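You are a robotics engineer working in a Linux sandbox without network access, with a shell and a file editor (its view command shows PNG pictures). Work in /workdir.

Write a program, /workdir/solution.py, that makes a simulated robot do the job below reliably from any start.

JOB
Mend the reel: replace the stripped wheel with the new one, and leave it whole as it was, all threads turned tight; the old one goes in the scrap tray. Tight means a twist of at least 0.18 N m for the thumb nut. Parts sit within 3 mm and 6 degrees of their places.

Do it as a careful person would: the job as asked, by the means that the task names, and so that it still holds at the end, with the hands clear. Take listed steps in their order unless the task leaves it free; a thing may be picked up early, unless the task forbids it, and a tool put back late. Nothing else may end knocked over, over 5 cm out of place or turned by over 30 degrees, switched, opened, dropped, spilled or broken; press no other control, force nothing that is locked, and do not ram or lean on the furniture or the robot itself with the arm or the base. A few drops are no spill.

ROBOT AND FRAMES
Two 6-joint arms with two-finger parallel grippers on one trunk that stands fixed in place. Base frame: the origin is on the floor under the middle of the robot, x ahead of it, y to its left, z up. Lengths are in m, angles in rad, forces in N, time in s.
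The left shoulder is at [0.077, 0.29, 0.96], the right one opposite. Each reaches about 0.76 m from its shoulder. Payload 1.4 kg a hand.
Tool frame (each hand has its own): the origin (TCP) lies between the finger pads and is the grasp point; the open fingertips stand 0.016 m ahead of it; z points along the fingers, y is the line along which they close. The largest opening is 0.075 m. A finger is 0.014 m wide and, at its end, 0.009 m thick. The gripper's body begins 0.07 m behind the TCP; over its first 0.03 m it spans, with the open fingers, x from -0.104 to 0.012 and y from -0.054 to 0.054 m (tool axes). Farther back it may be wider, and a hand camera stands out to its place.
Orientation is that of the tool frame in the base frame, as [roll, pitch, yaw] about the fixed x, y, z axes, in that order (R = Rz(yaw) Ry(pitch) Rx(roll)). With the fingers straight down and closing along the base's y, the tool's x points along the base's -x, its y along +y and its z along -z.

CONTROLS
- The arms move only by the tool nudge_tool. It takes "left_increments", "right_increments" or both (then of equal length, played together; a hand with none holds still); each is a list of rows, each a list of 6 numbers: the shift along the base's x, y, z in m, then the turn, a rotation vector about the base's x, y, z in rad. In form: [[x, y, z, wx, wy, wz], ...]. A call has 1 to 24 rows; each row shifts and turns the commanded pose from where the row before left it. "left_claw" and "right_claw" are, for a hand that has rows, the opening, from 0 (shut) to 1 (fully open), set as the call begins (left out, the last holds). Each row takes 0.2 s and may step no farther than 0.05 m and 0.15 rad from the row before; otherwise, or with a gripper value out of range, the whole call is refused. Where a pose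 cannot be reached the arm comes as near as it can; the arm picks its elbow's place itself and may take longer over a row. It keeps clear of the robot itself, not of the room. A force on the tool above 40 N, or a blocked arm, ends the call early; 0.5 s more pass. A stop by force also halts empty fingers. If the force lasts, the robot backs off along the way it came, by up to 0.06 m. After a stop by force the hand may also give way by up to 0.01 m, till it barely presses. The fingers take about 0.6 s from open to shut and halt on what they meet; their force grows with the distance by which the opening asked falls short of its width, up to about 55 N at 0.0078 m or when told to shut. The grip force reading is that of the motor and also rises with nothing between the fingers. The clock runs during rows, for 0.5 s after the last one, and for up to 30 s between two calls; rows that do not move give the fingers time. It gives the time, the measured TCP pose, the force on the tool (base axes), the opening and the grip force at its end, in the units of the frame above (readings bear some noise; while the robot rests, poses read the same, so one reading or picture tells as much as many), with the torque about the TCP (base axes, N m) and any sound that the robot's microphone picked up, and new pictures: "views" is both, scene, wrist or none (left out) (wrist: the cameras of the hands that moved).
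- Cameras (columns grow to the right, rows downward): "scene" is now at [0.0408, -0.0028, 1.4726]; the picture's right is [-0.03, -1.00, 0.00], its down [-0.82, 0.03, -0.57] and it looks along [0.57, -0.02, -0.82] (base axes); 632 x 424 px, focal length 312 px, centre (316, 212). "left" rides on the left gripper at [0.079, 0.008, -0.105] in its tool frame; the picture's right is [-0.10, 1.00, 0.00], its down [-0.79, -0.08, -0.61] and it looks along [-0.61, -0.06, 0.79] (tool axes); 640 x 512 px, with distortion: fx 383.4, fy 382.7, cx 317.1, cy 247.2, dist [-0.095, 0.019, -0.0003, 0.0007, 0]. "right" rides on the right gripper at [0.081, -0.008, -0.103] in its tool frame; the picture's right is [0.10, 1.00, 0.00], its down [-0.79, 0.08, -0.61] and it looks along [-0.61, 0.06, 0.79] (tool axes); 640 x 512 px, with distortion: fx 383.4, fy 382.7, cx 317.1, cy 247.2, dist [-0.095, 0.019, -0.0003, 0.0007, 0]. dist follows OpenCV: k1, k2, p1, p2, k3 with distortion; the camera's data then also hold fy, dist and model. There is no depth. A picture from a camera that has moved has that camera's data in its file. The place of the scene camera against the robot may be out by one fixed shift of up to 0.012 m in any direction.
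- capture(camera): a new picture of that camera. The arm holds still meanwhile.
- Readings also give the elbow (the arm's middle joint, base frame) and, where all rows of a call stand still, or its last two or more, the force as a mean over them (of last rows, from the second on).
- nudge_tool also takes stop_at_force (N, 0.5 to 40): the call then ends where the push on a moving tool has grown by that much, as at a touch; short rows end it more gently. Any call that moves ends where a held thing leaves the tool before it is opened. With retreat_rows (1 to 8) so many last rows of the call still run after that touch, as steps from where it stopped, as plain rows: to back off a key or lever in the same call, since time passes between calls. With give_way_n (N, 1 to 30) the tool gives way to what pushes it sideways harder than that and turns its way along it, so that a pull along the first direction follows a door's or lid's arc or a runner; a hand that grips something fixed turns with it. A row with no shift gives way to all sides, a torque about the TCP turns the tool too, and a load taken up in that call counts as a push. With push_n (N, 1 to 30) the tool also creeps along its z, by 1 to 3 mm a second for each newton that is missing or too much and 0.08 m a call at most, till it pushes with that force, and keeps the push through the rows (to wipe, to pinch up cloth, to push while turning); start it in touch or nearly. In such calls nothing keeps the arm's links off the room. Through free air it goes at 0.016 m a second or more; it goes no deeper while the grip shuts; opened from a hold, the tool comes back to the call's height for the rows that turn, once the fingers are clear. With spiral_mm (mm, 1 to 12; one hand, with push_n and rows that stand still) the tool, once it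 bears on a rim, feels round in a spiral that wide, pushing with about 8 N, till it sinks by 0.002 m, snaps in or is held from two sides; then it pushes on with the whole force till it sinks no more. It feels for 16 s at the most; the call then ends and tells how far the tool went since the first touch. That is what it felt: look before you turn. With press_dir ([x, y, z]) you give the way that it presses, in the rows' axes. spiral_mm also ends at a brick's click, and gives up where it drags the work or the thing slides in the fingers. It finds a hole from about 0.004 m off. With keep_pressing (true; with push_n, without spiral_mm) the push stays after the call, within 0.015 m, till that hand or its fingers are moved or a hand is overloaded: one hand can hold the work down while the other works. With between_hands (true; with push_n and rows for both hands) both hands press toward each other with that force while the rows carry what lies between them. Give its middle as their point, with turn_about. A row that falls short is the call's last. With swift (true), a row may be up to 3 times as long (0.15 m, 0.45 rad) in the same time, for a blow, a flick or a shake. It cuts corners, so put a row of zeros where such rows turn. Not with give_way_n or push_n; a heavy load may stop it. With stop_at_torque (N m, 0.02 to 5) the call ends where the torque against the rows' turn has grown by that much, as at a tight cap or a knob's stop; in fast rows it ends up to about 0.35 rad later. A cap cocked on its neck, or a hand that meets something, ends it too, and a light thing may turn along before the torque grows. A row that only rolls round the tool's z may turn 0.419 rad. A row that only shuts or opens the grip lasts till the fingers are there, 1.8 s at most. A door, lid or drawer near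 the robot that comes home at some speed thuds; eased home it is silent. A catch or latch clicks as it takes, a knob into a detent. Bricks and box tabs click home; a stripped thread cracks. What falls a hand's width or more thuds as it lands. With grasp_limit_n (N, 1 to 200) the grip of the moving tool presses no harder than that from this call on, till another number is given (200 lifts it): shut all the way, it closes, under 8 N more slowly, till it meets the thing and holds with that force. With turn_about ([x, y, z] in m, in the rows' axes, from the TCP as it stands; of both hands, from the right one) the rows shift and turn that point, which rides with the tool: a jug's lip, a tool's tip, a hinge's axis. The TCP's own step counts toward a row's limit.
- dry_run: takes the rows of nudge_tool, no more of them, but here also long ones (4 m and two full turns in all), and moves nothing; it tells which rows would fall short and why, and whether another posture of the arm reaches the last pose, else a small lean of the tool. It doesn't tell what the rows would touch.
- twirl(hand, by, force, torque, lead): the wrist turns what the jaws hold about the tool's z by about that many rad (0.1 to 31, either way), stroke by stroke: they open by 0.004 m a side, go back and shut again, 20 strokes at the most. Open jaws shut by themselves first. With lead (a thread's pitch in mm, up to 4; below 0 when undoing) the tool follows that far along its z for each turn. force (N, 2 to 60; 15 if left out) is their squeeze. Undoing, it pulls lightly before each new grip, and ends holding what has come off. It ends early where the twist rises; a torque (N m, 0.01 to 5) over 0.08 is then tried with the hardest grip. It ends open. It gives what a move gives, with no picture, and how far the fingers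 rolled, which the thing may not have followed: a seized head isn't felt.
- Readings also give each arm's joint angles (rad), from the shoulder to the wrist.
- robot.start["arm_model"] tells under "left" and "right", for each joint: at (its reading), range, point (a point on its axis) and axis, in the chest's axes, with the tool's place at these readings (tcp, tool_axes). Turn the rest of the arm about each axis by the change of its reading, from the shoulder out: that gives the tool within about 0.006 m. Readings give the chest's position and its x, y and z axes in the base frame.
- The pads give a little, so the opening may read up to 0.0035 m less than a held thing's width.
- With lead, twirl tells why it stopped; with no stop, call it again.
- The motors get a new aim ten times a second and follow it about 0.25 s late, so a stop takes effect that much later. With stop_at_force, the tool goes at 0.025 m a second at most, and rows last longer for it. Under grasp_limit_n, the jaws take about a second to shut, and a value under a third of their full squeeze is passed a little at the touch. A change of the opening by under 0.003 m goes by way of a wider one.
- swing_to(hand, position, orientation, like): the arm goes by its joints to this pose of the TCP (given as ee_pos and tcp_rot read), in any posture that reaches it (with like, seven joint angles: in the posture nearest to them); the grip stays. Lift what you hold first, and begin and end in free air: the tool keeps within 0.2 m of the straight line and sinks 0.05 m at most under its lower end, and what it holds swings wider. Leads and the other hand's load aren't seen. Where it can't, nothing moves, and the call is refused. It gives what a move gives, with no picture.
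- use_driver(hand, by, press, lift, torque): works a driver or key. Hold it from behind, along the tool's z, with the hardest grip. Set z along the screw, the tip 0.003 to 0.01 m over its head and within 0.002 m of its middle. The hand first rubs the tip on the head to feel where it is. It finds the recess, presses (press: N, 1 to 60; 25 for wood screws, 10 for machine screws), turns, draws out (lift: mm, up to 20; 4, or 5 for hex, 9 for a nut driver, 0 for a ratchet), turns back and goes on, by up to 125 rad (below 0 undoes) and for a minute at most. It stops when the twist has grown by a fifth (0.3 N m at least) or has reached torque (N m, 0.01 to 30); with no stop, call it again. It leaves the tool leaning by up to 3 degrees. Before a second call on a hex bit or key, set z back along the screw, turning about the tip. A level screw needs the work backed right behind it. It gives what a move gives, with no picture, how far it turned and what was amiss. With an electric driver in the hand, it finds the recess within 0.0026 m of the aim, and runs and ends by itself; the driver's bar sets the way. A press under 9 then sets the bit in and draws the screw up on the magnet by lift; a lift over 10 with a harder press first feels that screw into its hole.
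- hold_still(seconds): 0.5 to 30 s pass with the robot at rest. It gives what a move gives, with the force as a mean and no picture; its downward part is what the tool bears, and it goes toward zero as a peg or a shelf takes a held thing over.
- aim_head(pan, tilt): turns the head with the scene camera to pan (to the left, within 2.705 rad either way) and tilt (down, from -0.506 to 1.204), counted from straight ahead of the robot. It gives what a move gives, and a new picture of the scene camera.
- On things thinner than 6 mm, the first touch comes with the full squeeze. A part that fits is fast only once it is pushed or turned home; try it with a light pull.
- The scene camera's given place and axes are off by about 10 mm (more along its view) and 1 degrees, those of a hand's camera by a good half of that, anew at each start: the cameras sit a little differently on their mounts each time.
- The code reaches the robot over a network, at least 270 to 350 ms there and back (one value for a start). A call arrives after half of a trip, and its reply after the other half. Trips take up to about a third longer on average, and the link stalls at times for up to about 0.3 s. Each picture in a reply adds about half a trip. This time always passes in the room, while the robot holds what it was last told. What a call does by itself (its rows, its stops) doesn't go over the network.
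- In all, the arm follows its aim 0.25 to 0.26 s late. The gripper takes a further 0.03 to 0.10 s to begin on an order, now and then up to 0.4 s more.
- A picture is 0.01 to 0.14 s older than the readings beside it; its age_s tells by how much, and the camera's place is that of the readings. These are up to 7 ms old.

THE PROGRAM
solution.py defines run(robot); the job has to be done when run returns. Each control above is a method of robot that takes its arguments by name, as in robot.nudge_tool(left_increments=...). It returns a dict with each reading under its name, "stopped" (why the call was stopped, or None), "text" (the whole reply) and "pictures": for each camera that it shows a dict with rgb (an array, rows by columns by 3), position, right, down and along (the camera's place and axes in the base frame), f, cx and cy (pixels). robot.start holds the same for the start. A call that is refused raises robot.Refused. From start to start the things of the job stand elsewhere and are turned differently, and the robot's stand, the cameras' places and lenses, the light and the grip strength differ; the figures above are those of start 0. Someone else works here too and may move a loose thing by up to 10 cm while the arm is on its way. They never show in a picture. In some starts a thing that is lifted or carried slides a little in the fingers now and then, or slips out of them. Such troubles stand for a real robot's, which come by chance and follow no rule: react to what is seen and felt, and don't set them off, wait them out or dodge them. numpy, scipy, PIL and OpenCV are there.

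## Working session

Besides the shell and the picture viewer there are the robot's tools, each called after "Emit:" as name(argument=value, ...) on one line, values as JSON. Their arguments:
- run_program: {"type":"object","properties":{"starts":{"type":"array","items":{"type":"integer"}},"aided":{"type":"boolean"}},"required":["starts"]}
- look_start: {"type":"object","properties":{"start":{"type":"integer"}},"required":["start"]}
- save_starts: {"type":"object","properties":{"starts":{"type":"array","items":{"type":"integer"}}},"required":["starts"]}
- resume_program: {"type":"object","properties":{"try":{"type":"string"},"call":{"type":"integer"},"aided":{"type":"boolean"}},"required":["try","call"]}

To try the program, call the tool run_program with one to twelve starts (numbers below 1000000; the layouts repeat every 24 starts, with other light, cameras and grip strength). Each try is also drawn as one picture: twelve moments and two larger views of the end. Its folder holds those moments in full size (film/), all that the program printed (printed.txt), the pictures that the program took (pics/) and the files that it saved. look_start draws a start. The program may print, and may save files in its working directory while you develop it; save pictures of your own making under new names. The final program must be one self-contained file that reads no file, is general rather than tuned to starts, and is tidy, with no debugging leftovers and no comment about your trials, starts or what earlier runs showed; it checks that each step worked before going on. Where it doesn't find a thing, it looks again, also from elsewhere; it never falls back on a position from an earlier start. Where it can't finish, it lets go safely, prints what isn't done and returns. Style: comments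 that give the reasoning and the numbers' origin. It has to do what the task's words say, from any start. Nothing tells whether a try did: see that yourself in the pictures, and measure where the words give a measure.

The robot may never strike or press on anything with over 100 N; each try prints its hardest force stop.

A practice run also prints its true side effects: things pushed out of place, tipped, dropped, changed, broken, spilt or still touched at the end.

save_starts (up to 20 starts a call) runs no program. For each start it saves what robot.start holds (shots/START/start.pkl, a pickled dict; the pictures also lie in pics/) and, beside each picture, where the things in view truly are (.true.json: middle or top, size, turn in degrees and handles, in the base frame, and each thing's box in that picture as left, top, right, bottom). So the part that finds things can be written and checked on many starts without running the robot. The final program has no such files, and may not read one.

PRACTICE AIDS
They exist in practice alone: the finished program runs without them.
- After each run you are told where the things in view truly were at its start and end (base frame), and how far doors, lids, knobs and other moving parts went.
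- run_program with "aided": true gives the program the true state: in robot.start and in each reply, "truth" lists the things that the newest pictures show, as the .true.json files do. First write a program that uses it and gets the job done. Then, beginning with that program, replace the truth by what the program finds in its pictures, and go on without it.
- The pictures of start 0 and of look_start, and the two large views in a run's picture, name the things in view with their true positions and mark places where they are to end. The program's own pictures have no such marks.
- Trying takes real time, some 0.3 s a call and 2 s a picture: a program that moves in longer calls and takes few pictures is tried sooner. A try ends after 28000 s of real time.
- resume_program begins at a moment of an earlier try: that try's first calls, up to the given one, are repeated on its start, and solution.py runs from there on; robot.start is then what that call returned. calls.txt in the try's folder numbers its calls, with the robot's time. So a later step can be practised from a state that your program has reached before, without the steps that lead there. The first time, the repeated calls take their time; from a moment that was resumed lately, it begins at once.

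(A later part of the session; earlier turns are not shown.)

```bash
cd /workdir; cat src/f_job.py
```

```text
# ------------------------------------------------------------------------------ the job

HOVER = 105 * MM  # height of the pinch at which a held part clears the stud by 10 mm
LOW_HOVER = 40 * MM  # above a grip on the bench: clears every loose thing
GRIP_FORCE, FIRM_GRIP = 30.0, 45.0  # N; the pads slip on the nut at about 0.5 and 0.75 N m, which spares the thread
SCREWING_LEAN = 15 * DEG  # with this lean the wrist stands over the pinch, and turning leaves the arm still
TIGHT = 0.35  # N m above the reading in free turning: the 0.18 asked for, and room for the reading's noise
CLEARING_TURN = 50 * DEG  # a nut jammed on the start of its thread runs out again after this turn in
ODD_LEANS = np.arange(-36, 43, 6) * DEG  # leaning farther, the gripper's body or its camera meets the bench
HEAD_VIEWS = ((-0.1, 0.95), (0.3, 0.9), (-0.5, 0.9), (0.0, 0.75))


class Hold:
    """A part in a hand: its pose in the tool frame, as expected at the grasp and as last seen."""

    def __init__(self, arm, part, expected, covariance):
        self.arm, self.part, self.expected, self.covariance = arm, part, expected, covariance
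        self.local, self.count = expected, 0
        self.felt = np.zeros(3)  # by how much touch has shown the camera to be out

    @property
    def frame(self):
        return self.arm.tool @ self.local

    @property
    def lean(self):
        return np.arctan2(-self.local[0, 2], -self.local[2, 2])

    def tool_for(self, place, yaw):
        """The tool's pose, facing yaw, that stands the part upright at a place."""
        part = levelled(self.frame)
        part = swung(part, wrapped(yaw - facing(part @ inverse(self.local))) * UP, part[:3, 3])
        return pose(part[:3, :3], place) @ inverse(self.local)


def facing(tool):
    """The bearing toward which the fingers lean, read off the line along which they close."""
    return bearing(tool[:3, 1]) - np.pi / 2


class Job:

    def __init__(self, robot):
        self.robot = robot
        self.arms = [Arm(robot, side) for side in ("right", "left")]
        self.hands = list(self.arms)  # those that know where they are
        self.jig, self.survey, self.tray, self.hold = None, None, None, None
        self.stack = {}  # what sits on the jig, with its pose
        self.laid = {}  # what has been put down on the bench, with the pose that it was left in
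        self.astray = None  # a part that is not where it should be, and where it was last
        self.found = None, None  # such a part and its place, once it is seen to stand on the bench
        self.tooth_phase, self.scrapped, self.tight = None, False, False

    # ---------------------------------------------------------------- looking

    def above(self, place, height):
        return np.r_[place[:2], self.jig[2, 3] + height]

    @property
    def post(self):
        return self.stack[CASE][:3, 3]

    def height_of(self, frame):
        return frame[2, 3] - self.jig[2, 3]

    def nearest_hands(self, *places):
        return sorted(self.hands, key=lambda arm: sum(np.linalg.norm(arm.shoulder - place) for place in places))

    def stand_clear(self, arm, out=0.0):
        sign = np.sign(arm.shoulder[1])
        goal = pose(turn(0.3 * sign * UP) @ FINGERS_DOWN, [0.25 - out, (0.38 + out) * sign, 1.0])
        if arm.miss(goal) > 15 * MM:
            self.travel(arm, goal)

    def make_way_for(self, arm):
        for other in self.arms:
            if other is not arm:
                self.stand_clear(other)

    def look_over_bench(self, attempt=0):
        """A picture from the head with both arms aside; later attempts look from other angles."""
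        for arm in self.arms:
            self.stand_clear(arm, out=0.03 * min(attempt, 2))
        pan, tilt = HEAD_VIEWS[attempt % len(HEAD_VIEWS)]
        picture = self.robot.aim_head(pan=pan, tilt=tilt)["pictures"]["scene"]
        if self.jig is None:
            self.jig = Survey(picture, 0.75).find_jig()  # a usual bench's height, to start the fit from
        if self.jig is not None:
            hands = [carry(arm.tool, hand_points(arm.opening)) for arm in self.arms]
            self.survey = Survey(picture, self.jig[2, 3], hands)
            self.survey.build_heights(self.jig)

    def seek(self, name, finder):
        for attempt in range(len(HEAD_VIEWS)):
            self.look_over_bench(attempt)
            found = finder()
            if found is not None:
                return found
        raise Trouble(f"the {name} is not to be seen")

    def find_reel(self):
        self.seek("reel's plate", lambda: self.jig)
        self.stack = {part: self.jig @ upright(part.seat * UP) for part in (CASE, OLD_WHEEL, LID, NUT)}
        for arm in self.arms[::-1]:
            if not self.get_bearings(arm):
                print(f"The {arm.side} hand's camera does not find the plate; going on without that hand.")
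                self.hands.remove(arm)
            self.stand_clear(arm)

    def others(self, part=None):
        held = [(self.hold.part, self.hold.frame)] if self.hold else []
        return [(other, frame) for other, frame in [*self.stack.items(), *held] if other is not part]

    def look(self, arm):
        """A picture from the hand. Where it shows the plate, that tells where the hand truly is."""
        view = arm.look()
        view.fixed = False
        if view.shows(view.project(carry(self.jig, PLATE.rim(None).points))).mean() > 0.2:
            fit = find_plate(view, self.jig, 2 * arm.doubt + spread(1.5 * MM, 0.5 * DEG), arm.tool[:3, 3],
                             self.others())
            if fit.sure:
                arm.correct(self.jig @ inverse(fit.frame) @ arm.tool, fit.covariance + spread(0.1 * MM, 0.05 * DEG))
                view.frame, view.fixed = arm.tool @ arm.seat, True
        return view

    def get_bearings(self, arm):
        """Finds how the hand's camera sits, and then the plate, from far enough back to see it whole."""
        picture = self.robot.start["pictures"][arm.side]
        arm.seat, fit = find_seat(picture, arm.side, self.robot.start[arm.side + "_width"])
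        way = (self.post - arm.shoulder) * [1, 1, 0]
        for height, back, swing in ((0.19, 0.07, 0), (0.2, 0.11, 0.4), (0.16, 0.05, -0.4)):
            yaw = bearing(way) + swing
            point = self.above(self.post - heading(yaw) * max(back, np.linalg.norm(way) - 0.41), height)
            self.travel(arm, grip_pose(point, yaw, 10 * DEG))
            if fit.share < 0.7:
                arm.seat, fit = find_seat(self.robot.capture(camera=arm.side)["pictures"][arm.side], arm.side, arm.opening)
            if fit.share >= 0.7 and self.look(arm).fixed:
                return True
        return False

    def see_reel(self, view):
        """The reel sits loose in the jig and shifts by a millimetre or two; follows it by its rim."""
        part = LID if LID in self.stack else CASE
        guess = self.jig @ upright(part.seat * UP)
        guess[:2, 3] = self.stack[part][:2, 3]
        fit = part.find(view, guess, spread([2 * MM, 2 * MM, 0.15 * MM], 0.1 * DEG), self.others(part))
        if fit.sure:
            for frame in self.stack.values():
                frame[:2, 3] = fit.frame[:2, 3]
        return fit.sure

    def see_on_post(self, view, part, height):
        """Fits a part that is on the post at about this height."""
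        guess = pose(self.stack.get(part, self.jig)[:3, :3], self.above(self.post, height))
        yaw = 20 * DEG if part.toothed else 0.1 * DEG
        return part.find(view, guess, spread([0.3 * MM, 0.3 * MM, 3 * MM], [1 * DEG, 1 * DEG, yaw]), self.others(part))

    def see_held(self, view):
        """Measures how the part sits in the fingers; it may have slid or turned between the pads."""
        hold, tool = self.hold, self.hold.arm.tool
        axes, pinch = np.kron(np.eye(2), tool[:3, :3]), hold.arm.pinch
        guess = tool @ hold.expected
        fit = hold.part.find(view, guess, axes @ hold.covariance @ axes.T, pivot=pinch)
        if not fit.sure or fit.count < 0.85 * hold.count or fit.strain > 3.5:
            loose = spread([3.5 * MM, 0.3 * MM, 3.5 * MM], [1 * DEG, 12 * DEG, 1 * DEG], tool[:3, :3])
            loose[3:, 3:] += hold.part.toothed * np.outer(guess[:3, 2], guess[:3, 2]) * TOOTH ** 2
            starts = [swung(guess, angle * DEG * tool[:3, 1], pinch) for angle in range(-30, 31, 6)]
            wide = hold.part.find(view, guess, loose, pivot=pinch, starts=starts)
            if wide.sure and wide.count > fit.count + (-2 if fit.strain > 3.5 else 3):
                fit = wide
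                hold.expected = inverse(tool) @ fit.frame
                hold.covariance = axes.T @ fit.covariance @ axes + spread(0.3 * MM, 0.5 * DEG)
        if fit.sure:
            hold.local, hold.count = shifted(inverse(tool) @ fit.frame, hold.felt), fit.count
        return fit.sure

    # ---------------------------------------------------------------- planning and travel

    def travel(self, arm, goal):
        """Goes straight to a pose, but over whatever stands in the way."""
        hold = self.hold if self.hold and self.hold.arm is arm else None
        poses = arm.way_to(goal, 14 * MM if hold else 25 * MM)
        if self.survey:
            points = hand_points(arm.opening)
            if hold:
                points = np.r_[points, carry(hold.local, np.r_[hold.part.hull, hold.part.hull * [0.5, 0.5, 1]])]
            lacks = np.array([max(6 * MM - self.survey.headroom(carry(frame, points)), 0) for frame in poses])
            lifts = ndimage.maximum_filter1d(lacks, 5)
            poses = [shifted(frame, lift * UP) for frame, lift in zip([arm.tool, *poses], [lifts[0], *lifts])]
            poses += line(poses[-1], goal, 10 * MM) if lifts[-1] > 0 else []
        arm.run(poses)

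    def yaw_at(self, arm, part, place, lean, on_bench=True):
        """A yaw at which the hand can hold a part that stands at a place, and lift it; None if none."""
        point = place + part.grip * UP
        high = point + LOW_HOVER * UP if on_bench else self.above(point, HOVER)
        for swing in (0, 25, -25, 50, -50, 75, -75):
            yaw = bearing(place - arm.shoulder) + swing * DEG
            low = grip_pose(point, yaw, lean)
            points = carry(low, hand_points(part.width + JAW_ROOM))
            fingers = np.linalg.norm(points - point, axis=1) < 0.06
            clear = self.survey.headroom(points[~fingers]) > 10 * MM
            if clear and (not on_bench or self.survey.headroom(points[fingers]) > -1 * MM):
                if arm.reaches(low) and arm.reaches(grip_pose(high, yaw, lean)):
                    return yaw
                if swing == 0 and lean > 10 * DEG:
                    return None  # leaning straight away from the shoulder reaches farthest
        return None

    def grips(self, part, place, on_post):
        """The ways to take a part: arm, lean and yaw, the nearer arm and the usual lean first."""
        for lean in np.array([15, 20, 10, 25, 30, 5, 35, 40]) * DEG:
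            for arm in self.nearest_hands(self.post, place):
                yaw = self.yaw_at(arm, part, place, lean, not on_post)
                if yaw is not None:
                    yield arm, lean, yaw

    def places_on_bench(self, arm, part, lean, near):
        """Free places, each with a yaw, at which the hand can put a part down."""
        places = self.survey.free_places(part.radius, near)
        for place in places[np.linalg.norm((places - arm.shoulder)[:, :2], axis=1) < 0.46 + 0.22 * lean][:120:3]:
            yaw = self.yaw_at(arm, part, place, lean)
            if yaw is not None:
                yield place, yaw

    def pose_in_tray(self, arm, lean):
        """A tool pose that puts a wheel on the tray's floor, tipped a little if it is far to reach."""
        room = TRAY_INSIDE - OLD_WHEEL.radius - 10 * MM
        toward = unit((carry(inverse(self.tray), arm.shoulder) * [1, 1, 0]))
        for tip, share in ((0, 0), (0, 0.6), (0, 1), (10, 0.6), (10, 1), (20, 1)):
            place = carry(self.tray, share * room * toward / np.abs(toward).max() + TRAY_FLOOR * UP)
            height = OLD_WHEEL.grip * np.cos(tip * DEG) + OLD_WHEEL.radius * np.sin(tip * DEG)
            for swing in (0, 20, -20):
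                low = grip_pose(place + height * UP, bearing(place - arm.shoulder) + swing * DEG, lean + tip * DEG)
                points = carry(low, hand_points(OLD_WHEEL.width + JAW_ROOM))
                body = points[np.linalg.norm(points - carry(low, PINCH), axis=1) > 0.06]
                if self.survey.headroom(body) > 10 * MM and arm.reaches(low) and arm.reaches(shifted(low, LOW_HOVER * UP)):
                    return low
        return None

    def errand(self, arm, part, lean):
        """The way to put a part, held with this lean, where it is wanted next; None if out of reach."""
        if part is OLD_WHEEL:
            put, where = self.set_in_tray, self.pose_in_tray(arm, lean)
        elif self.scrapped:
            put, where = self.set_on_post, self.yaw_at(arm, part, self.above(self.post, part.seat), lean, False)
        else:
            put, where = self.set_on_bench, next(self.places_on_bench(arm, part, lean, self.post), None)
        return None if where is None else partial(put, where)

    def route(self, part, place, on_post):
        """A grip and an errand for a part; if no one grip serves, it goes by way of a place on the bench."""
        for arm, lean, yaw in self.grips(part, place, on_post):
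            errand = self.errand(arm, part, lean)
            if errand:
                return arm, lean, yaw, errand
        goal = self.tray[:3, 3] if part is OLD_WHEEL else self.post
        for arm, lean, yaw in self.grips(part, place, on_post):
            for spot in islice(self.places_on_bench(arm, part, lean, (goal + [0.35, 0, goal[2]]) / 2), 4):
                if any(self.errand(other, part, slant) for other, slant, _ in self.grips(part, spot[0], False)):
                    return arm, lean, yaw, partial(self.set_on_bench, spot)
        return None

    # ---------------------------------------------------------------- taking and putting

    def close_on(self, arm, part, fit, force=GRIP_FORCE, handle=0):
        """Shuts the jaws on a part that was seen as fit tells. They centre it and square it to their line."""
        if not arm.grasp(part, part.handles[handle], force):
            raise Trouble(f"the fingers closed to {arm.opening / MM:.0f} mm, not on the {part.name}")
        local = inverse(arm.tool) @ fit.frame
        held_at = carry(local, arm.handle[0] * UP)
        local = swung(local, np.cross(local[:3, 2], unit(local[:3, 2] * [1, 0, 1])), held_at)
        axes = np.kron(np.eye(2), arm.tool[:3, :3])
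        self.hold = Hold(arm, part, shifted(local, [0, -held_at[1], 0]),
                         axes.T @ fit.covariance @ axes + spread(0.5 * MM, [0.7 * DEG, 1 * DEG, 1 * DEG]))

    def let_go(self, room=JAW_ROOM):
        self.hold.arm.release(self.hold.arm.handle[2] + room)
< truncated lines 279-549 >
...l) - middle) > 4 * DEG - half:
                    self.turn_nut(middle, middle + wrapped(facing(arm.tool) - middle) - 5 * DEG, 0)
                if arm.twist >= friction + TIGHT:
                    self.leave_post()
                    self.tight = self.nut_rise < 1 * MM
                    return
            elif not stopped:
                idle.append(arm.twist)
            self.let_go()
        raise Trouble("the thumb nut does not come tight")

    # ---------------------------------------------------------------- parts gone astray

    def look_at(self, point, distance, swing):
        """A picture from a hand whose fingers point at something from this far; None if out of reach."""
        for turned, arm, lean in product((swing, swing / 2, 0), self.nearest_hands(point), np.array([10, 25, 40]) * DEG):
            goal = backed(grip_pose(point, bearing(point - arm.shoulder) + turned, lean), distance)
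            if arm.reaches(goal) and self.survey.headroom(carry(goal, hand_points(FULL_OPENING))) > 10 * MM:
                self.make_way_for(arm)
                self.travel(arm, goal)
                arm.open(FULL_OPENING)
                return self.look(arm)
        return None

    def locate(self, part, place):
        """The fit of a part that lies any way up near a place, and the last view of it.

        One view may suggest a wrong pose, so that one is taken which views from three sides bear out best.
        """
        views, fits, point = [], [], self.above(place, 30 * MM)
        for distance, swing in ((0.13, 0), (0.09, -0.7), (0.09, 0.7)):
            view = self.look_at(point, distance, swing)
            if view:
                views.append(view)
                fits += part.fits_round(view, self.above(point, 0))[:4]
            if not fits:
                return None
            point = part.middle_of(fits[0].frame)
        fit, support = max((part.through(views, fit) for fit in fits), key=lambda result: sum(result[1]))
        return (fit, views[-1]) if np.count_nonzero(support) >= min(2, len(views)) else None

    def likely_places(self, part, last):
        """Where the head sees its colour, where it was last, the post and the tray; then from other angles."""
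        tried = []
        for attempt in range(len(HEAD_VIEWS)):
            self.look_over_bench(attempt)
            tray = self.survey.find_slab(TRAY)
            self.tray = self.tray if tray is None else tray
            spot = self.survey.find_part(part, [(place, 0.05) for place in [self.post, *tried]])
            for place in (spot, last, self.post, None if tray is None else tray[:3, 3]):
                if place is not None and all(np.linalg.norm((place - other)[:2]) > 0.04 for other in tried):
                    tried.append(place)
                    yield place

    def lies_in_tray(self, frame):
        if self.tray is None:
            return False
        points = carry(inverse(self.tray) @ frame, OLD_WHEEL.hull)
        return np.abs(points[:, :2]).max() < TRAY.xs[1] + 3 * MM and points[:, 2].min() < TRAY.top / 2

    def track_down(self):
        """Finds a part that has gone astray, and brings it to where the usual steps can take it from."""
        part, last = self.astray
        sightings = (self.locate(part, place) for place in self.likely_places(part, last))
        fit, view = next(filter(None, sightings), (None, None))
        if fit is None:
            raise Trouble(f"the {part.name} is not to be found")
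        frame = fit.frame
        place, height, stands = frame[:3, 3], self.height_of(frame), tilt_of(frame) < 7 * DEG
        self.survey.build_heights(self.jig, [carry(frame, 1.15 * part.hull)])
        if stands and np.linalg.norm((place - self.post)[:2]) < 5 * MM and height < STUD_TOP - 2.5 * MM:
            self.stack[part] = pose(levelled(frame)[:3, :3], self.above(self.post, height))
            self.see_reel(view)
            self.follow_on_post(view, part, height)
        elif part is OLD_WHEEL and self.lies_in_tray(frame):
            self.scrapped = True
        elif stands and height < 7 * MM and self.route(part, self.above(place, 0), False):
            self.found = part, self.above(place, 0)
        else:
            return self.salvage(part, fit)
        self.astray = None

    def odd_grips(self, part, frame):
        """The ways to take a part as it lies, each with the lean that will stand it most nearly upright."""
        self.survey.build_heights(self.jig, [carry(frame, 1.15 * part.hull)], self.stack, self.tray)
        sunk = min(carry(frame, part.hull)[:, 2].min() - self.jig[2, 3], 0)  # the bench is no higher than its foot
        obstacles = np.r_[self.survey.tops_round(frame[:3, 3]) + sunk * UP, carry(frame, part.bulk)]
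        plans = []
        for handle, yaw, lean in product(range(len(part.handles)), np.arange(0, 360, 10) * DEG, ODD_LEANS):
            local = inverse(grip_pose(np.zeros(3), yaw, lean)) @ frame
            if abs(local[1, 2]) > np.sin(7 * DEG):  # the jaws have to close square to its axis
                continue
            tilts = np.abs(wrapped(np.arctan2(-local[0, 2], -local[2, 2]) - ODD_LEANS))
            cost, last_lean = 30, lean  # at the worst it is only carried into the open, lying as it does
            for stage, (rest, leeway) in enumerate(part.rests):
                off = np.abs(tilts - rest)
                if off.min() < leeway and (rest == 0 or rest + leeway < tilt_of(frame) - 10 * DEG):
                    cost, last_lean = 10 * stage + 3 * off.min() / leeway, ODD_LEANS[off.argmin()]
                    break
            plans.append((cost + abs(lean - 10 * DEG) + 3 * abs(local[1, 2]) + handle / 2, handle, yaw, lean, last_lean))
        for _, handle, yaw, lean, last_lean in sorted(plans):
            height, _, width = part.handles[handle]
            # Held a little high, a low part keeps the fingertips off the bench.
            tools = (grip_pose(carry(frame, height * UP) + lift * UP, yaw, lean) for lift in (0, 2.5 * MM, 5 * MM))
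            tool = next((tool for tool in tools if not strikes(carry(inverse(tool), obstacles), width)), None)
            for arm in self.nearest_hands(frame[:3, 3]) if tool is not None else ():
                if all(arm.reaches(goal) for goal in (tool, backed(tool, 60 * MM), shifted(tool, 60 * MM * UP))):
                    yield arm, handle, tool, last_lean

    def odd_setting(self, arm, part, local, lean):
        """A tool pose with this lean that sets a part, held at local, down on a free place; None if none.

        Best is a place where the hand can lean both ways, should the part need turning once more.
        """
        def serves(tool):
            clear = self.survey.headroom(carry(tool, hand_points(part.width + JAW_ROOM))) > -1 * MM
            return clear and arm.reaches(tool) and arm.reaches(shifted(tool, LOW_HOVER * UP))

        places = self.survey.free_places(part.radius + 10 * MM, self.above([0.38, arm.shoulder[1] / 2], 0))
        swings = np.array([75, -75, 105, -105, 40, -40, 0]) * DEG  # the wrist leans back farthest side-on
        for later_leans, place, swing in product((ODD_LEANS[[0, -1]], ()), places[:80:4], swings):
            yaw = bearing(place - arm.shoulder) + swing
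            tool = grip_pose(place, yaw, lean)
            tool = shifted(tool, (place[2] - carry(tool @ local, part.hull)[:, 2].min()) * UP)
            if all(map(serves, [*(grip_pose(place + 20 * MM * UP, yaw, later) for later in later_leans), tool])):
                return tool
        return None

    def salvage(self, part, fit):
        """Takes a part however it lies, and sets it down in the open, as near upright as the wrist allows."""
        frame = fit.frame
        for arm, handle, tool, lean in islice(self.odd_grips(part, frame), 30):
            if self.odd_setting(arm, part, inverse(tool) @ frame, lean) is not None:
                break
        else:
            raise Trouble(f"the {part.name} lies so that no hand can take it")
        self.make_way_for(arm)
        height, _, width = part.handles[handle]
        self.travel(arm, shifted(backed(tool, 60 * MM), 40 * MM * UP))
        for distance in (60 * MM, 25 * MM, 8 * MM):
            if distance == 25 * MM:
                arm.open(width + JAW_ROOM)
            arm.go(backed(tool, distance), 8 * MM)
            view = self.look(arm)
            fit, support = part.through([view], fit)
            # From the side that the grip calls for it may show too few edges; then its colour has to do.
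            if not any(support) and view.share_of(part.colour, carry(frame, part.bulk))[0] < 0.3:
                raise Trouble(f"the {part.name} is not where it was")
            tool, frame = shifted(tool, carry(fit.frame, height * UP) - carry(frame, height * UP)), fit.frame
        arm.run(line(arm.tool, tool, 4 * MM), free=False)
        self.close_on(arm, part, fit, handle=handle)
        near_post = np.linalg.norm((frame[:3, 3] - self.post)[:2]) < 0.1
        lowest = carry(frame, part.hull)[:, 2].min() - self.jig[2, 3]
        arm.rise(max((STUD_TOP + 10 * MM if near_post else LOW_HOVER) - lowest, 15 * MM), 12 * MM)
        self.see_held(self.look(arm))
        self.set_down_oddly(lean)

    def set_down_oddly(self, lean):
        """Puts the held part down with the tool at this lean; how it has come to lie is seen afterwards."""
        hold = self.hold
        arm, part = hold.arm, hold.part
        goal = self.odd_setting(arm, part, hold.local, lean)
        if goal is None:
            raise Trouble(f"there is no room on the bench for the {part.name}")
        self.travel(arm, shifted(goal, LOW_HOVER * UP))
        self.see_held(self.look(arm))
        goal = shifted(goal, (self.jig[2, 3] - carry(goal @ hold.local, part.hull)[:, 2].min()) * UP)
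        arm.go(shifted(goal, 6 * MM * UP), 10 * MM)
        arm.lower(goal, beyond=6 * MM)
        self.astray = part, hold.frame[:3, 3]
        self.let_go()
        arm.go(backed(arm.tool, 25 * MM), 8 * MM)
        arm.rise(LOW_HOVER, LOW_HOVER)

    # ---------------------------------------------------------------- the steps

    def move(self, part):
        """Brings a part from wherever it is to where it is wanted next."""
        if part is OLD_WHEEL:
            self.tray = self.seek("scrap tray", lambda: self.survey.find_slab(TRAY))
        else:
            self.look_over_bench()
        on_post = part in self.stack
        if on_post and part is NUT:
            self.unscrew()
            return self.park()
        if on_post:
            place = self.stack[part][:3, 3]
        else:
            place = self.found[1] if self.found[0] is part else self.survey.find_part(part, [(self.post, 0.06)])
            last = self.laid[part][:3, 3] if part in self.laid else place
            self.found, self.astray = (None, None), (part, last)  # until it is in the hand
            if place is None:
                raise Trouble(f"the {part.name} is not to be seen on the bench")
            self.survey.build_heights(self.jig, [carry(upright(place), part.hull * [1.15, 1.15, 1])])
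        route = self.route(part, place, on_post)
        if route is None:
            raise Trouble(f"no hand can bring the {part.name} to its place")
        arm, lean, yaw, errand = route
        if on_post:
            self.take_from_post(arm, part, yaw, lean)
        else:
            self.take_from_bench(arm, part, place, yaw, lean)
            self.astray = None
        errand()

    def park(self):
        hold = self.hold
        spot = next(self.places_on_bench(hold.arm, hold.part, hold.lean, self.post), None)
        if spot is None:
            self.set_down_oddly(hold.lean.clip(ODD_LEANS[0], ODD_LEANS[-1]))
        else:
            self.set_on_bench(spot)

    def back_off(self):
        """After a trouble: notes a part that has left the hand, and lifts the hands out of harm's way."""
        hold = self.hold
        if hold and (hold.part in self.stack or not hold.arm.holds()):
            self.astray = hold.part, hold.frame[:3, 3]
            self.stack.pop(hold.part, None)
            self.let_go()
        for arm in self.arms:
            if not self.hold and arm.opening < 30 * MM:
                arm.release(44 * MM)
            near_post = np.linalg.norm((arm.pinch - self.post)[:2]) < 0.07
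            short = self.jig[2, 3] + (HOVER if near_post else LOW_HOVER + LID.grip) - arm.pinch[2]
            if short > 5 * MM:
                arm.rise(short, 12 * MM)

    def next_step(self):
        top = max(self.stack, key=lambda part: part.seat)
        perched = self.height_of(self.stack[top]) - top.seat > (THREAD + 2 * MM if top is NUT else 1.5 * MM)
        if self.hold:
            self.park()
        elif self.astray:
            self.track_down()
        elif OLD_WHEEL in self.stack or perched:
            self.move(top)
        elif not self.scrapped:
            self.move(OLD_WHEEL)
        elif top is not NUT:
            self.move({CASE: NEW_WHEEL, NEW_WHEEL: LID, LID: NUT}[top])
        else:
            self.screw_down()

    def attempt(self, *steps):
        """Takes steps until one goes wrong, and tells whether all went well."""
        try:
            for step in steps:
                step()
        except (Trouble, self.robot.Refused) as trouble:
            print(f"Trouble: {trouble}.")
            return False
        return True

    def mend(self):
        troubles, all_well = 0, True
        if not self.attempt(self.find_reel):
            return
        for _ in range(60):  # eight steps do the job; the rest is for what goes wrong
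            if self.tight or troubles > 15:
                break
            all_well = self.attempt(*(() if all_well else (self.back_off,)), self.next_step)
            troubles += not all_well

    def wind_up(self):
        """Leaves the hands empty and clear, and tells what is not done."""
        if self.stack and not self.tight:
            self.attempt(self.back_off)
        if self.hold and not self.attempt(self.park) and self.hold:
            # With no place to go to, it is eased down onto whatever lies below.
            arm = self.hold.arm
            self.attempt(lambda: arm.lower(shifted(arm.tool, -self.height_of(self.hold.frame) * UP)))
            self.attempt(self.let_go, self.back_off)
        for arm in self.arms:
            self.attempt(partial(self.stand_clear, arm))
        fitted = NEW_WHEEL in self.stack
        undone = [step for step, done in (("scrapping the stripped wheel", self.scrapped),
                                          ("fitting the new wheel", fitted),
                                          ("closing the lid over it", fitted and LID in self.stack),
                                          ("tightening the thumb nut", self.tight)) if not done]
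        print("Not done: " + ", ".join(undone) + "." if undone else "The reel is mended.")


def run(robot):
    job = Job(robot)
    job.mend()
    job.wind_up()
```

```bash
cd /workdir; sed -n 275,555p src/f_job.py
```

```text
                         axes.T @ fit.covariance @ axes + spread(0.5 * MM, [0.7 * DEG, 1 * DEG, 1 * DEG]))

    def let_go(self, room=JAW_ROOM):
        self.hold.arm.release(self.hold.arm.handle[2] + room)
        self.hold = None

    def come_over_post(self, arm, yaw, lean, opening):
        self.travel(arm, grip_pose(self.above(self.post, HOVER), yaw, lean))
        if abs(arm.opening - opening) > 3 * MM:
            arm.open(opening)
        for back in (0, 25 * MM):
            if back:
                arm.go(shifted(arm.tool, back * (UP - heading(yaw))))
            view = self.look(arm)
            if view.fixed and self.see_reel(view):
                return view
        raise Trouble("the reel is not to be seen in its jig")

    def follow_on_post(self, view, part, height):
        """Notes where on the post a part is now; one that is not there has gone astray."""
        fit = self.see_on_post(view, part, height)
        if not fit.sure:
            self.stack.pop(part, None)
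            self.astray = part, self.post
            raise Trouble(f"the {part.name} is not to be seen on the post")
        self.stack[part] = fit.frame
        return fit

    def take_from_post(self, arm, part, yaw, lean):
        view = self.come_over_post(arm, yaw, lean, part.width + JAW_ROOM)
        point = carry(self.follow_on_post(view, part, self.height_of(self.stack[part])).frame, part.grip * UP)
        arm.settle(grip_pose(self.above(point, HOVER), yaw, lean), 2.5 * MM)
        arm.go(grip_pose(point + 6 * MM * UP, yaw, lean), 10 * MM)
        view = self.look(arm)
        self.see_reel(view)
        fit = self.follow_on_post(view, part, self.height_of(self.stack[part]))
        if part is OLD_WHEEL and self.tooth_phase is None:
            self.tooth_phase = yaw_of(fit.frame)
        arm.settle(grip_pose(carry(fit.frame, part.grip * UP), yaw, lean))
        self.close_on(arm, part, fit)
        self.stack.pop(part)
        self.draw_off(arm)

    def draw_off(self, arm):
        arm.rise(self.jig[2, 3] + HOVER - arm.pinch[2], 9 * MM)
        view = self.look(arm)
        self.see_held(view)
        self.see_reel(view)

    def take_from_bench(self, arm, part, place, yaw, lean):
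        frame = upright(place, yaw_of(self.laid.get(part, self.jig)))
        doubt = spread([8 * MM, 8 * MM, 0], [1 * DEG, 1 * DEG, TOOTH if part.toothed else 1e-3])
        self.travel(arm, grip_pose(place + (part.grip + LOW_HOVER) * UP, yaw, lean))
        arm.open(FULL_OPENING if part is not NUT else 55 * MM)
        for above in (20 * MM, 6 * MM, 0):
            view = self.look(arm)
            doubt[2, 2] = arm.doubt[2, 2] + (0.3 * MM) ** 2
            fit = part.find(view, pose(frame[:3, :3], self.above(frame[:3, 3], 0)), doubt, self.others())
            if not fit.sure:
                raise Trouble(f"the {part.name} is not where it was")
            frame, doubt[:2, :2] = fit.frame, np.eye(2) * (3 * MM) ** 2
            goal = grip_pose(carry(frame, part.grip * UP), yaw, lean)
            if above == 6 * MM:
                arm.open(part.width + JAW_ROOM)
            if above:
                arm.go(shifted(goal, above * UP), 8 * MM)
        arm.settle(goal, 1 * MM)
        self.close_on(arm, part, fit)
        arm.rise(12 * MM, 12 * MM)
        self.see_held(self.look(arm))
        arm.rise(LOW_HOVER - 12 * MM, LOW_HOVER)

    def set_on_bench(self, spot):
        hold, (place, yaw) = self.hold, spot
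        arm, part = hold.arm, hold.part
        self.travel(arm, hold.tool_for(place + LOW_HOVER * UP, yaw))
        self.survey.occupy(place, part.radius)
        view = self.look(arm)
        self.see_held(view)
        view.hidden |= view.mask_of(carry(hold.frame, part.hull), 4)
        patch = place + lattice((1, 0.2), (1, 0.2), (0, 1)) * 0.75 * (part.radius + 8 * MM)
        if view.share_of(lambda rgb: azure(rgb) | warm(rgb) | pale(rgb), patch)[0] > 0.15:
            raise Trouble(f"the place meant for the {part.name} is no longer free")
        arm.go(hold.tool_for(place + 6 * MM * UP, yaw), 10 * MM)
        if arm.lower(hold.tool_for(place, yaw), beyond=10 * MM) > 8 * MM:
            raise Trouble(f"the {part.name} does not come down on the bench")
        self.laid[part] = hold.frame
        self.let_go()
        arm.rise(LOW_HOVER, LOW_HOVER / 2)

    def set_in_tray(self, goal):
        hold, arm = self.hold, self.hold.arm
        self.travel(arm, shifted(goal, LOW_HOVER * UP))
        view = self.look(arm)
        self.see_held(view)
        view.hidden |= view.mask_of(carry(hold.frame, OLD_WHEEL.hull), 3)
        fit = TRAY.find(view, self.tray, spread([10 * MM, 10 * MM, 2 * MM], [1 * DEG, 1 * DEG, 5 * DEG]))
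        if fit.share < 0.6 or fit.count < 15:
            raise Trouble("the tray is not where it was")
        goal = shifted(goal, fit.frame[:3, 3] - self.tray[:3, 3])
        arm.settle(shifted(goal, LOW_HOVER * UP), 4 * MM)
        arm.go(shifted(goal, 6 * MM * UP), 10 * MM)
        if arm.lower(goal, beyond=10 * MM) > 12 * MM:
            raise Trouble("the stripped wheel does not come down in the tray")
        self.tray, place = fit.frame, hold.frame[:3, 3]
        self.astray = OLD_WHEEL, place  # until it is seen to lie there
        self.let_go(10 * MM)
        arm.rise(LOW_HOVER, LOW_HOVER / 2)
        fit = OLD_WHEEL.find(self.look(arm), upright(self.above(place, TRAY_FLOOR)),
                             spread([3 * MM, 3 * MM, 2 * MM], [2 * DEG, 2 * DEG, TOOTH]))
        if fit.sure and self.lies_in_tray(fit.frame):
            self.scrapped, self.astray = True, None

    def line_up(self, yaw, offset, within):
        """Brings the held part's bore just over the stud, seeing both in one picture."""
        hold, arm = self.hold, self.hold.arm
        for looks in range(6):
            view = self.look(arm)
            seen = self.see_held(view) & self.see_reel(view)
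            aim = hold.tool_for(self.above(self.post + offset, STUD_TOP + 3 * MM), yaw)
            off = np.linalg.norm((hold.frame[:3, 3] - self.post - offset)[:2])
            if looks and seen and off < 1.3 * within and arm.miss(aim) < 1.5 * MM:
                return
            if off > 3 * MM:
                arm.go(shifted(aim, 4 * MM * UP))
            arm.settle(aim, within)

    def touch_off(self, yaw):
        """Measures the held part's distance from the camera, by resting it on the stud beside its bore."""
        hold, arm = self.hold, self.hold.arm
        beside = 5 * MM * heading(yaw + np.pi / 2)
        self.line_up(yaw, beside, 1.5 * MM)
        # Pressed so, the arm reads half a mm lower than it is.
        error = arm.lower(hold.tool_for(self.above(self.post + beside, STUD_TOP), yaw), beyond=7 * MM) + 0.5 * MM
        if abs(error) < 6 * MM:
            sight = hold.local[:3, 3] - arm.seat[:3, 3]
            shift = -sight * error / (arm.tool[2, :3] @ sight)
            hold.local, hold.felt = shifted(hold.local, shift), hold.felt + shift
        arm.rise(self.jig[2, 3] + STUD_TOP + 5 * MM - hold.frame[2, 3])

    def set_on_post(self, yaw):
        """Feels the held part down the post; where it is held up, lifts it and lines it up anew."""
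        hold = self.hold
        arm, part = hold.arm, hold.part
        seat = part.seat + (THREAD if part is NUT else 0)
        self.travel(arm, hold.tool_for(self.above(self.post, HOVER - part.grip), yaw))
        if part.toothed:  # with its teeth where the old one's were, it passes the pawl
            yaw += wrapped(TEETH * (self.tooth_phase - yaw_of(hold.frame))) / TEETH
        elif part is LID:  # turned as it was, so far as the wrist has room
            yaw += wrapped(yaw_of(self.jig) - yaw_of(hold.frame)).clip(-TOOTH / 2, TOOTH / 2)
        # What the camera tells least well is the part's distance: later tries feel it, or aim short and long.
        for tries, offset in enumerate(np.outer([0, 0, -0.7, 0.7, 0, 0, -1.4, 1.4, -0.7, 0.7], heading(yaw)) * MM):
            if tries % 4 == 1:
                self.touch_off(yaw)
            self.line_up(yaw, offset, 0.5 * MM if part is NUT else 0.8 * MM)
            left = arm.lower(hold.tool_for(self.above(self.post + offset, seat), yaw), 4 * MM if part is NUT else 8 * MM)
            if left < 2 * MM:
                self.stack[part] = pose(levelled(hold.frame)[:3, :3], self.above(self.post, seat))
                return self.leave_post()
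            print(f"The {part.name} is held up {left / MM:.0f} mm above its seat; lining it up again.")
            arm.rise(self.jig[2, 3] + STUD_TOP + 5 * MM - hold.frame[2, 3])
        raise Trouble(f"the {part.name} does not go onto the post")

    def leave_post(self):
        """Lets go of a part on the post, and sees from above how it sits."""
        arm, part = self.hold.arm, self.hold.part
        self.let_go()
        arm.rise(self.jig[2, 3] + HOVER - arm.pinch[2], 25 * MM)
        view = self.look(arm)
        self.see_reel(view)
        self.follow_on_post(view, part, self.height_of(self.stack[part]))

    # ---------------------------------------------------------------- the thread

    @property
    def nut_rise(self):
        return self.height_of(self.stack[NUT]) - NUT.seat

    def plan_strokes(self):
        """The arm that can turn farthest over the post, the yaw in the middle of its stroke, and half of it."""
        for half in np.array([88, 80, 65, 50, 35]) * DEG:
            for arm in self.nearest_hands(self.post):
                middle = bearing(self.post - arm.shoulder)
                poses = [grip_pose(self.above(self.post, height), middle + share * half, SCREWING_LEAN)
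                         for height in (NUT.seat + NUT.grip, HOVER) for share in (-1, -0.5, 0, 0.5, 1)]
                if all(self.survey.headroom(carry(frame, hand_points(FULL_OPENING))) > 10 * MM and
                       arm.reaches(frame) for frame in poses):
                    return arm, middle, half
        raise Trouble("neither hand can turn over the post")

    def begin_strokes(self):
        """Brings the open hand down round the nut."""
        arm, middle, half = self.plan_strokes()
        self.make_way_for(arm)
        view = self.come_over_post(arm, middle, SCREWING_LEAN, NUT.width + JAW_ROOM)
        self.follow_on_post(view, NUT, NUT.seat + THREAD / 2)
        arm.settle(grip_pose(self.above(self.post, HOVER), middle, SCREWING_LEAN), 2.5 * MM)
        arm.go(grip_pose(self.above(self.post, NUT.seat + self.nut_rise + NUT.grip + 2 * MM), middle, SCREWING_LEAN),
               10 * MM)
        self.look(arm)
        return arm, middle, half

    def swing_round_nut(self, arm, middle, yaw, height, climb=0.0, **options):
        """Turns the hand about the post to a yaw, by way of middle, its pinch climbing from height."""
        start = middle + wrapped(facing(arm.tool) - middle)
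        return arm.follow([grip_pose(self.above(self.post, height + share * climb), start + share * (yaw - start),
                                     SCREWING_LEAN) for share in eased(int(abs(yaw - start) / 0.146) + 1)], **options)

    def grip_nut(self, arm, middle, yaw, force):
        self.swing_round_nut(arm, middle, yaw, NUT.seat + self.nut_rise + NUT.grip + 0.5 * MM)
        view = self.look(arm)
        self.see_reel(view)
        fit = self.follow_on_post(view, NUT, NUT.seat + self.nut_rise)
        arm.settle(grip_pose(self.above(self.post, NUT.seat + self.nut_rise + NUT.grip), yaw, SCREWING_LEAN), 1.5 * MM)
        self.close_on(arm, NUT, fit, force)

    def turn_nut(self, middle, yaw, press=1 * MM, **options):
        """One stroke along the thread, leaning on the nut lightly; gives the angle turned, and any stop."""
        arm = self.hold.arm
        start = middle + wrapped(facing(arm.tool) - middle)
        stopped = self.swing_round_nut(arm, middle, yaw, arm.pinch[2] - self.jig[2, 3] - press,
                                       (yaw - start) * LEAD, free=False, **options)
        return middle + wrapped(facing(arm.tool) - middle) - start, stopped

    def nut_is_free(self):
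        """Still on the thread, the nut takes the loose reel along: lifts it a little and watches the lid."""
        arm, start = self.hold.arm, self.hold.arm.tool
        for height in np.array([4.5, 6, 8, 10]) * MM:
            arm.run(line(arm.tool, shifted(start, height * UP), 4 * MM), free=False)
            risen = arm.tool[2, 3] - start[2, 3]
            if risen > 3.5 * MM:
                break
        lid = self.see_on_post(self.look(arm), LID, LID.seat + risen / 3)
        if lid.sure and risen > 2.5 * MM and self.height_of(lid.frame) - LID.seat < 0.3 * risen:
            return True
        arm.lower(start)
        return False

    def unscrew(self):
        """Undoes the nut, and ends holding it above the stud."""
        arm, middle, half = self.begin_strokes()
        # The strokes count the nut's rise more finely than the camera sees it.
        counted, jammed = self.nut_rise if self.nut_rise > 1.5 * MM else 0.0, False
        for _ in range(int(11 * np.pi / half)):
            # A nut that lags behind the strokes slips in the pads, and is gripped harder.
            force = GRIP_FORCE if counted - self.nut_rise < 1.5 * MM else FIRM_GRIP
            self.grip_nut(arm, middle, middle - half + bool(jammed) * CLEARING_TURN, force)
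            if jammed:
                counted += self.turn_nut(middle, middle - half)[0] * LEAD
            # Gripped anew at the very end of the thread it may jam, so no stroke is to end just there.
            left = (THREAD - counted) / LEAD
            angle, jammed = self.turn_nut(middle, middle + (half if abs(left - 2 * half) > half / 2 else 0),
                                          **({"stop_at_torque": 0.2} if left < 2 * np.pi else {}))
            counted += angle * LEAD
            if counted > THREAD and self.nut_rise + angle * LEAD > THREAD - 1 * MM and not jammed:
                if self.nut_is_free():
                    self.stack.pop(NUT)
                    return self.draw_off(arm)
                jammed = counted > THREAD + PITCH / 2
            self.let_go()
        raise Trouble("the thumb nut does not come off")

    def screw_down(self):
        """Runs the nut down its thread, and tightens it in small steps while reading the twist."""
        arm, middle, half = self.begin_strokes()
        counted, idle = self.nut_rise, []
        for _ in range(int(12 * np.pi / half)):
            lags = self.nut_rise - counted > 1.5 * MM
            self.grip_nut(arm, middle, middle + half, FIRM_GRIP if lags else GRIP_FORCE)
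            angle, stopped = self.turn_nut(middle, middle - half, 3 * MM if lags else 1 * MM, stop_at_torque=0.2)
            counted += angle * LEAD
            friction = np.median(idle) if idle else 0.1
            if self.nut_rise < 1.5 * MM and (stopped or arm.twist > friction + 0.1):
                arm.squeeze(FIRM_GRIP)
                while arm.twist < friction + TIGHT and wrapped(facing(arm.tool) - middle) > 4 * DEG - half:
                    self.turn_nut(middle, middle + wrapped(facing(arm.tool) - middle) - 5 * DEG, 0)
                if arm.twist >= friction + TIGHT:
                    self.leave_post()
                    self.tight = self.nut_rise < 1 * MM
                    return
            elif not stopped:
```

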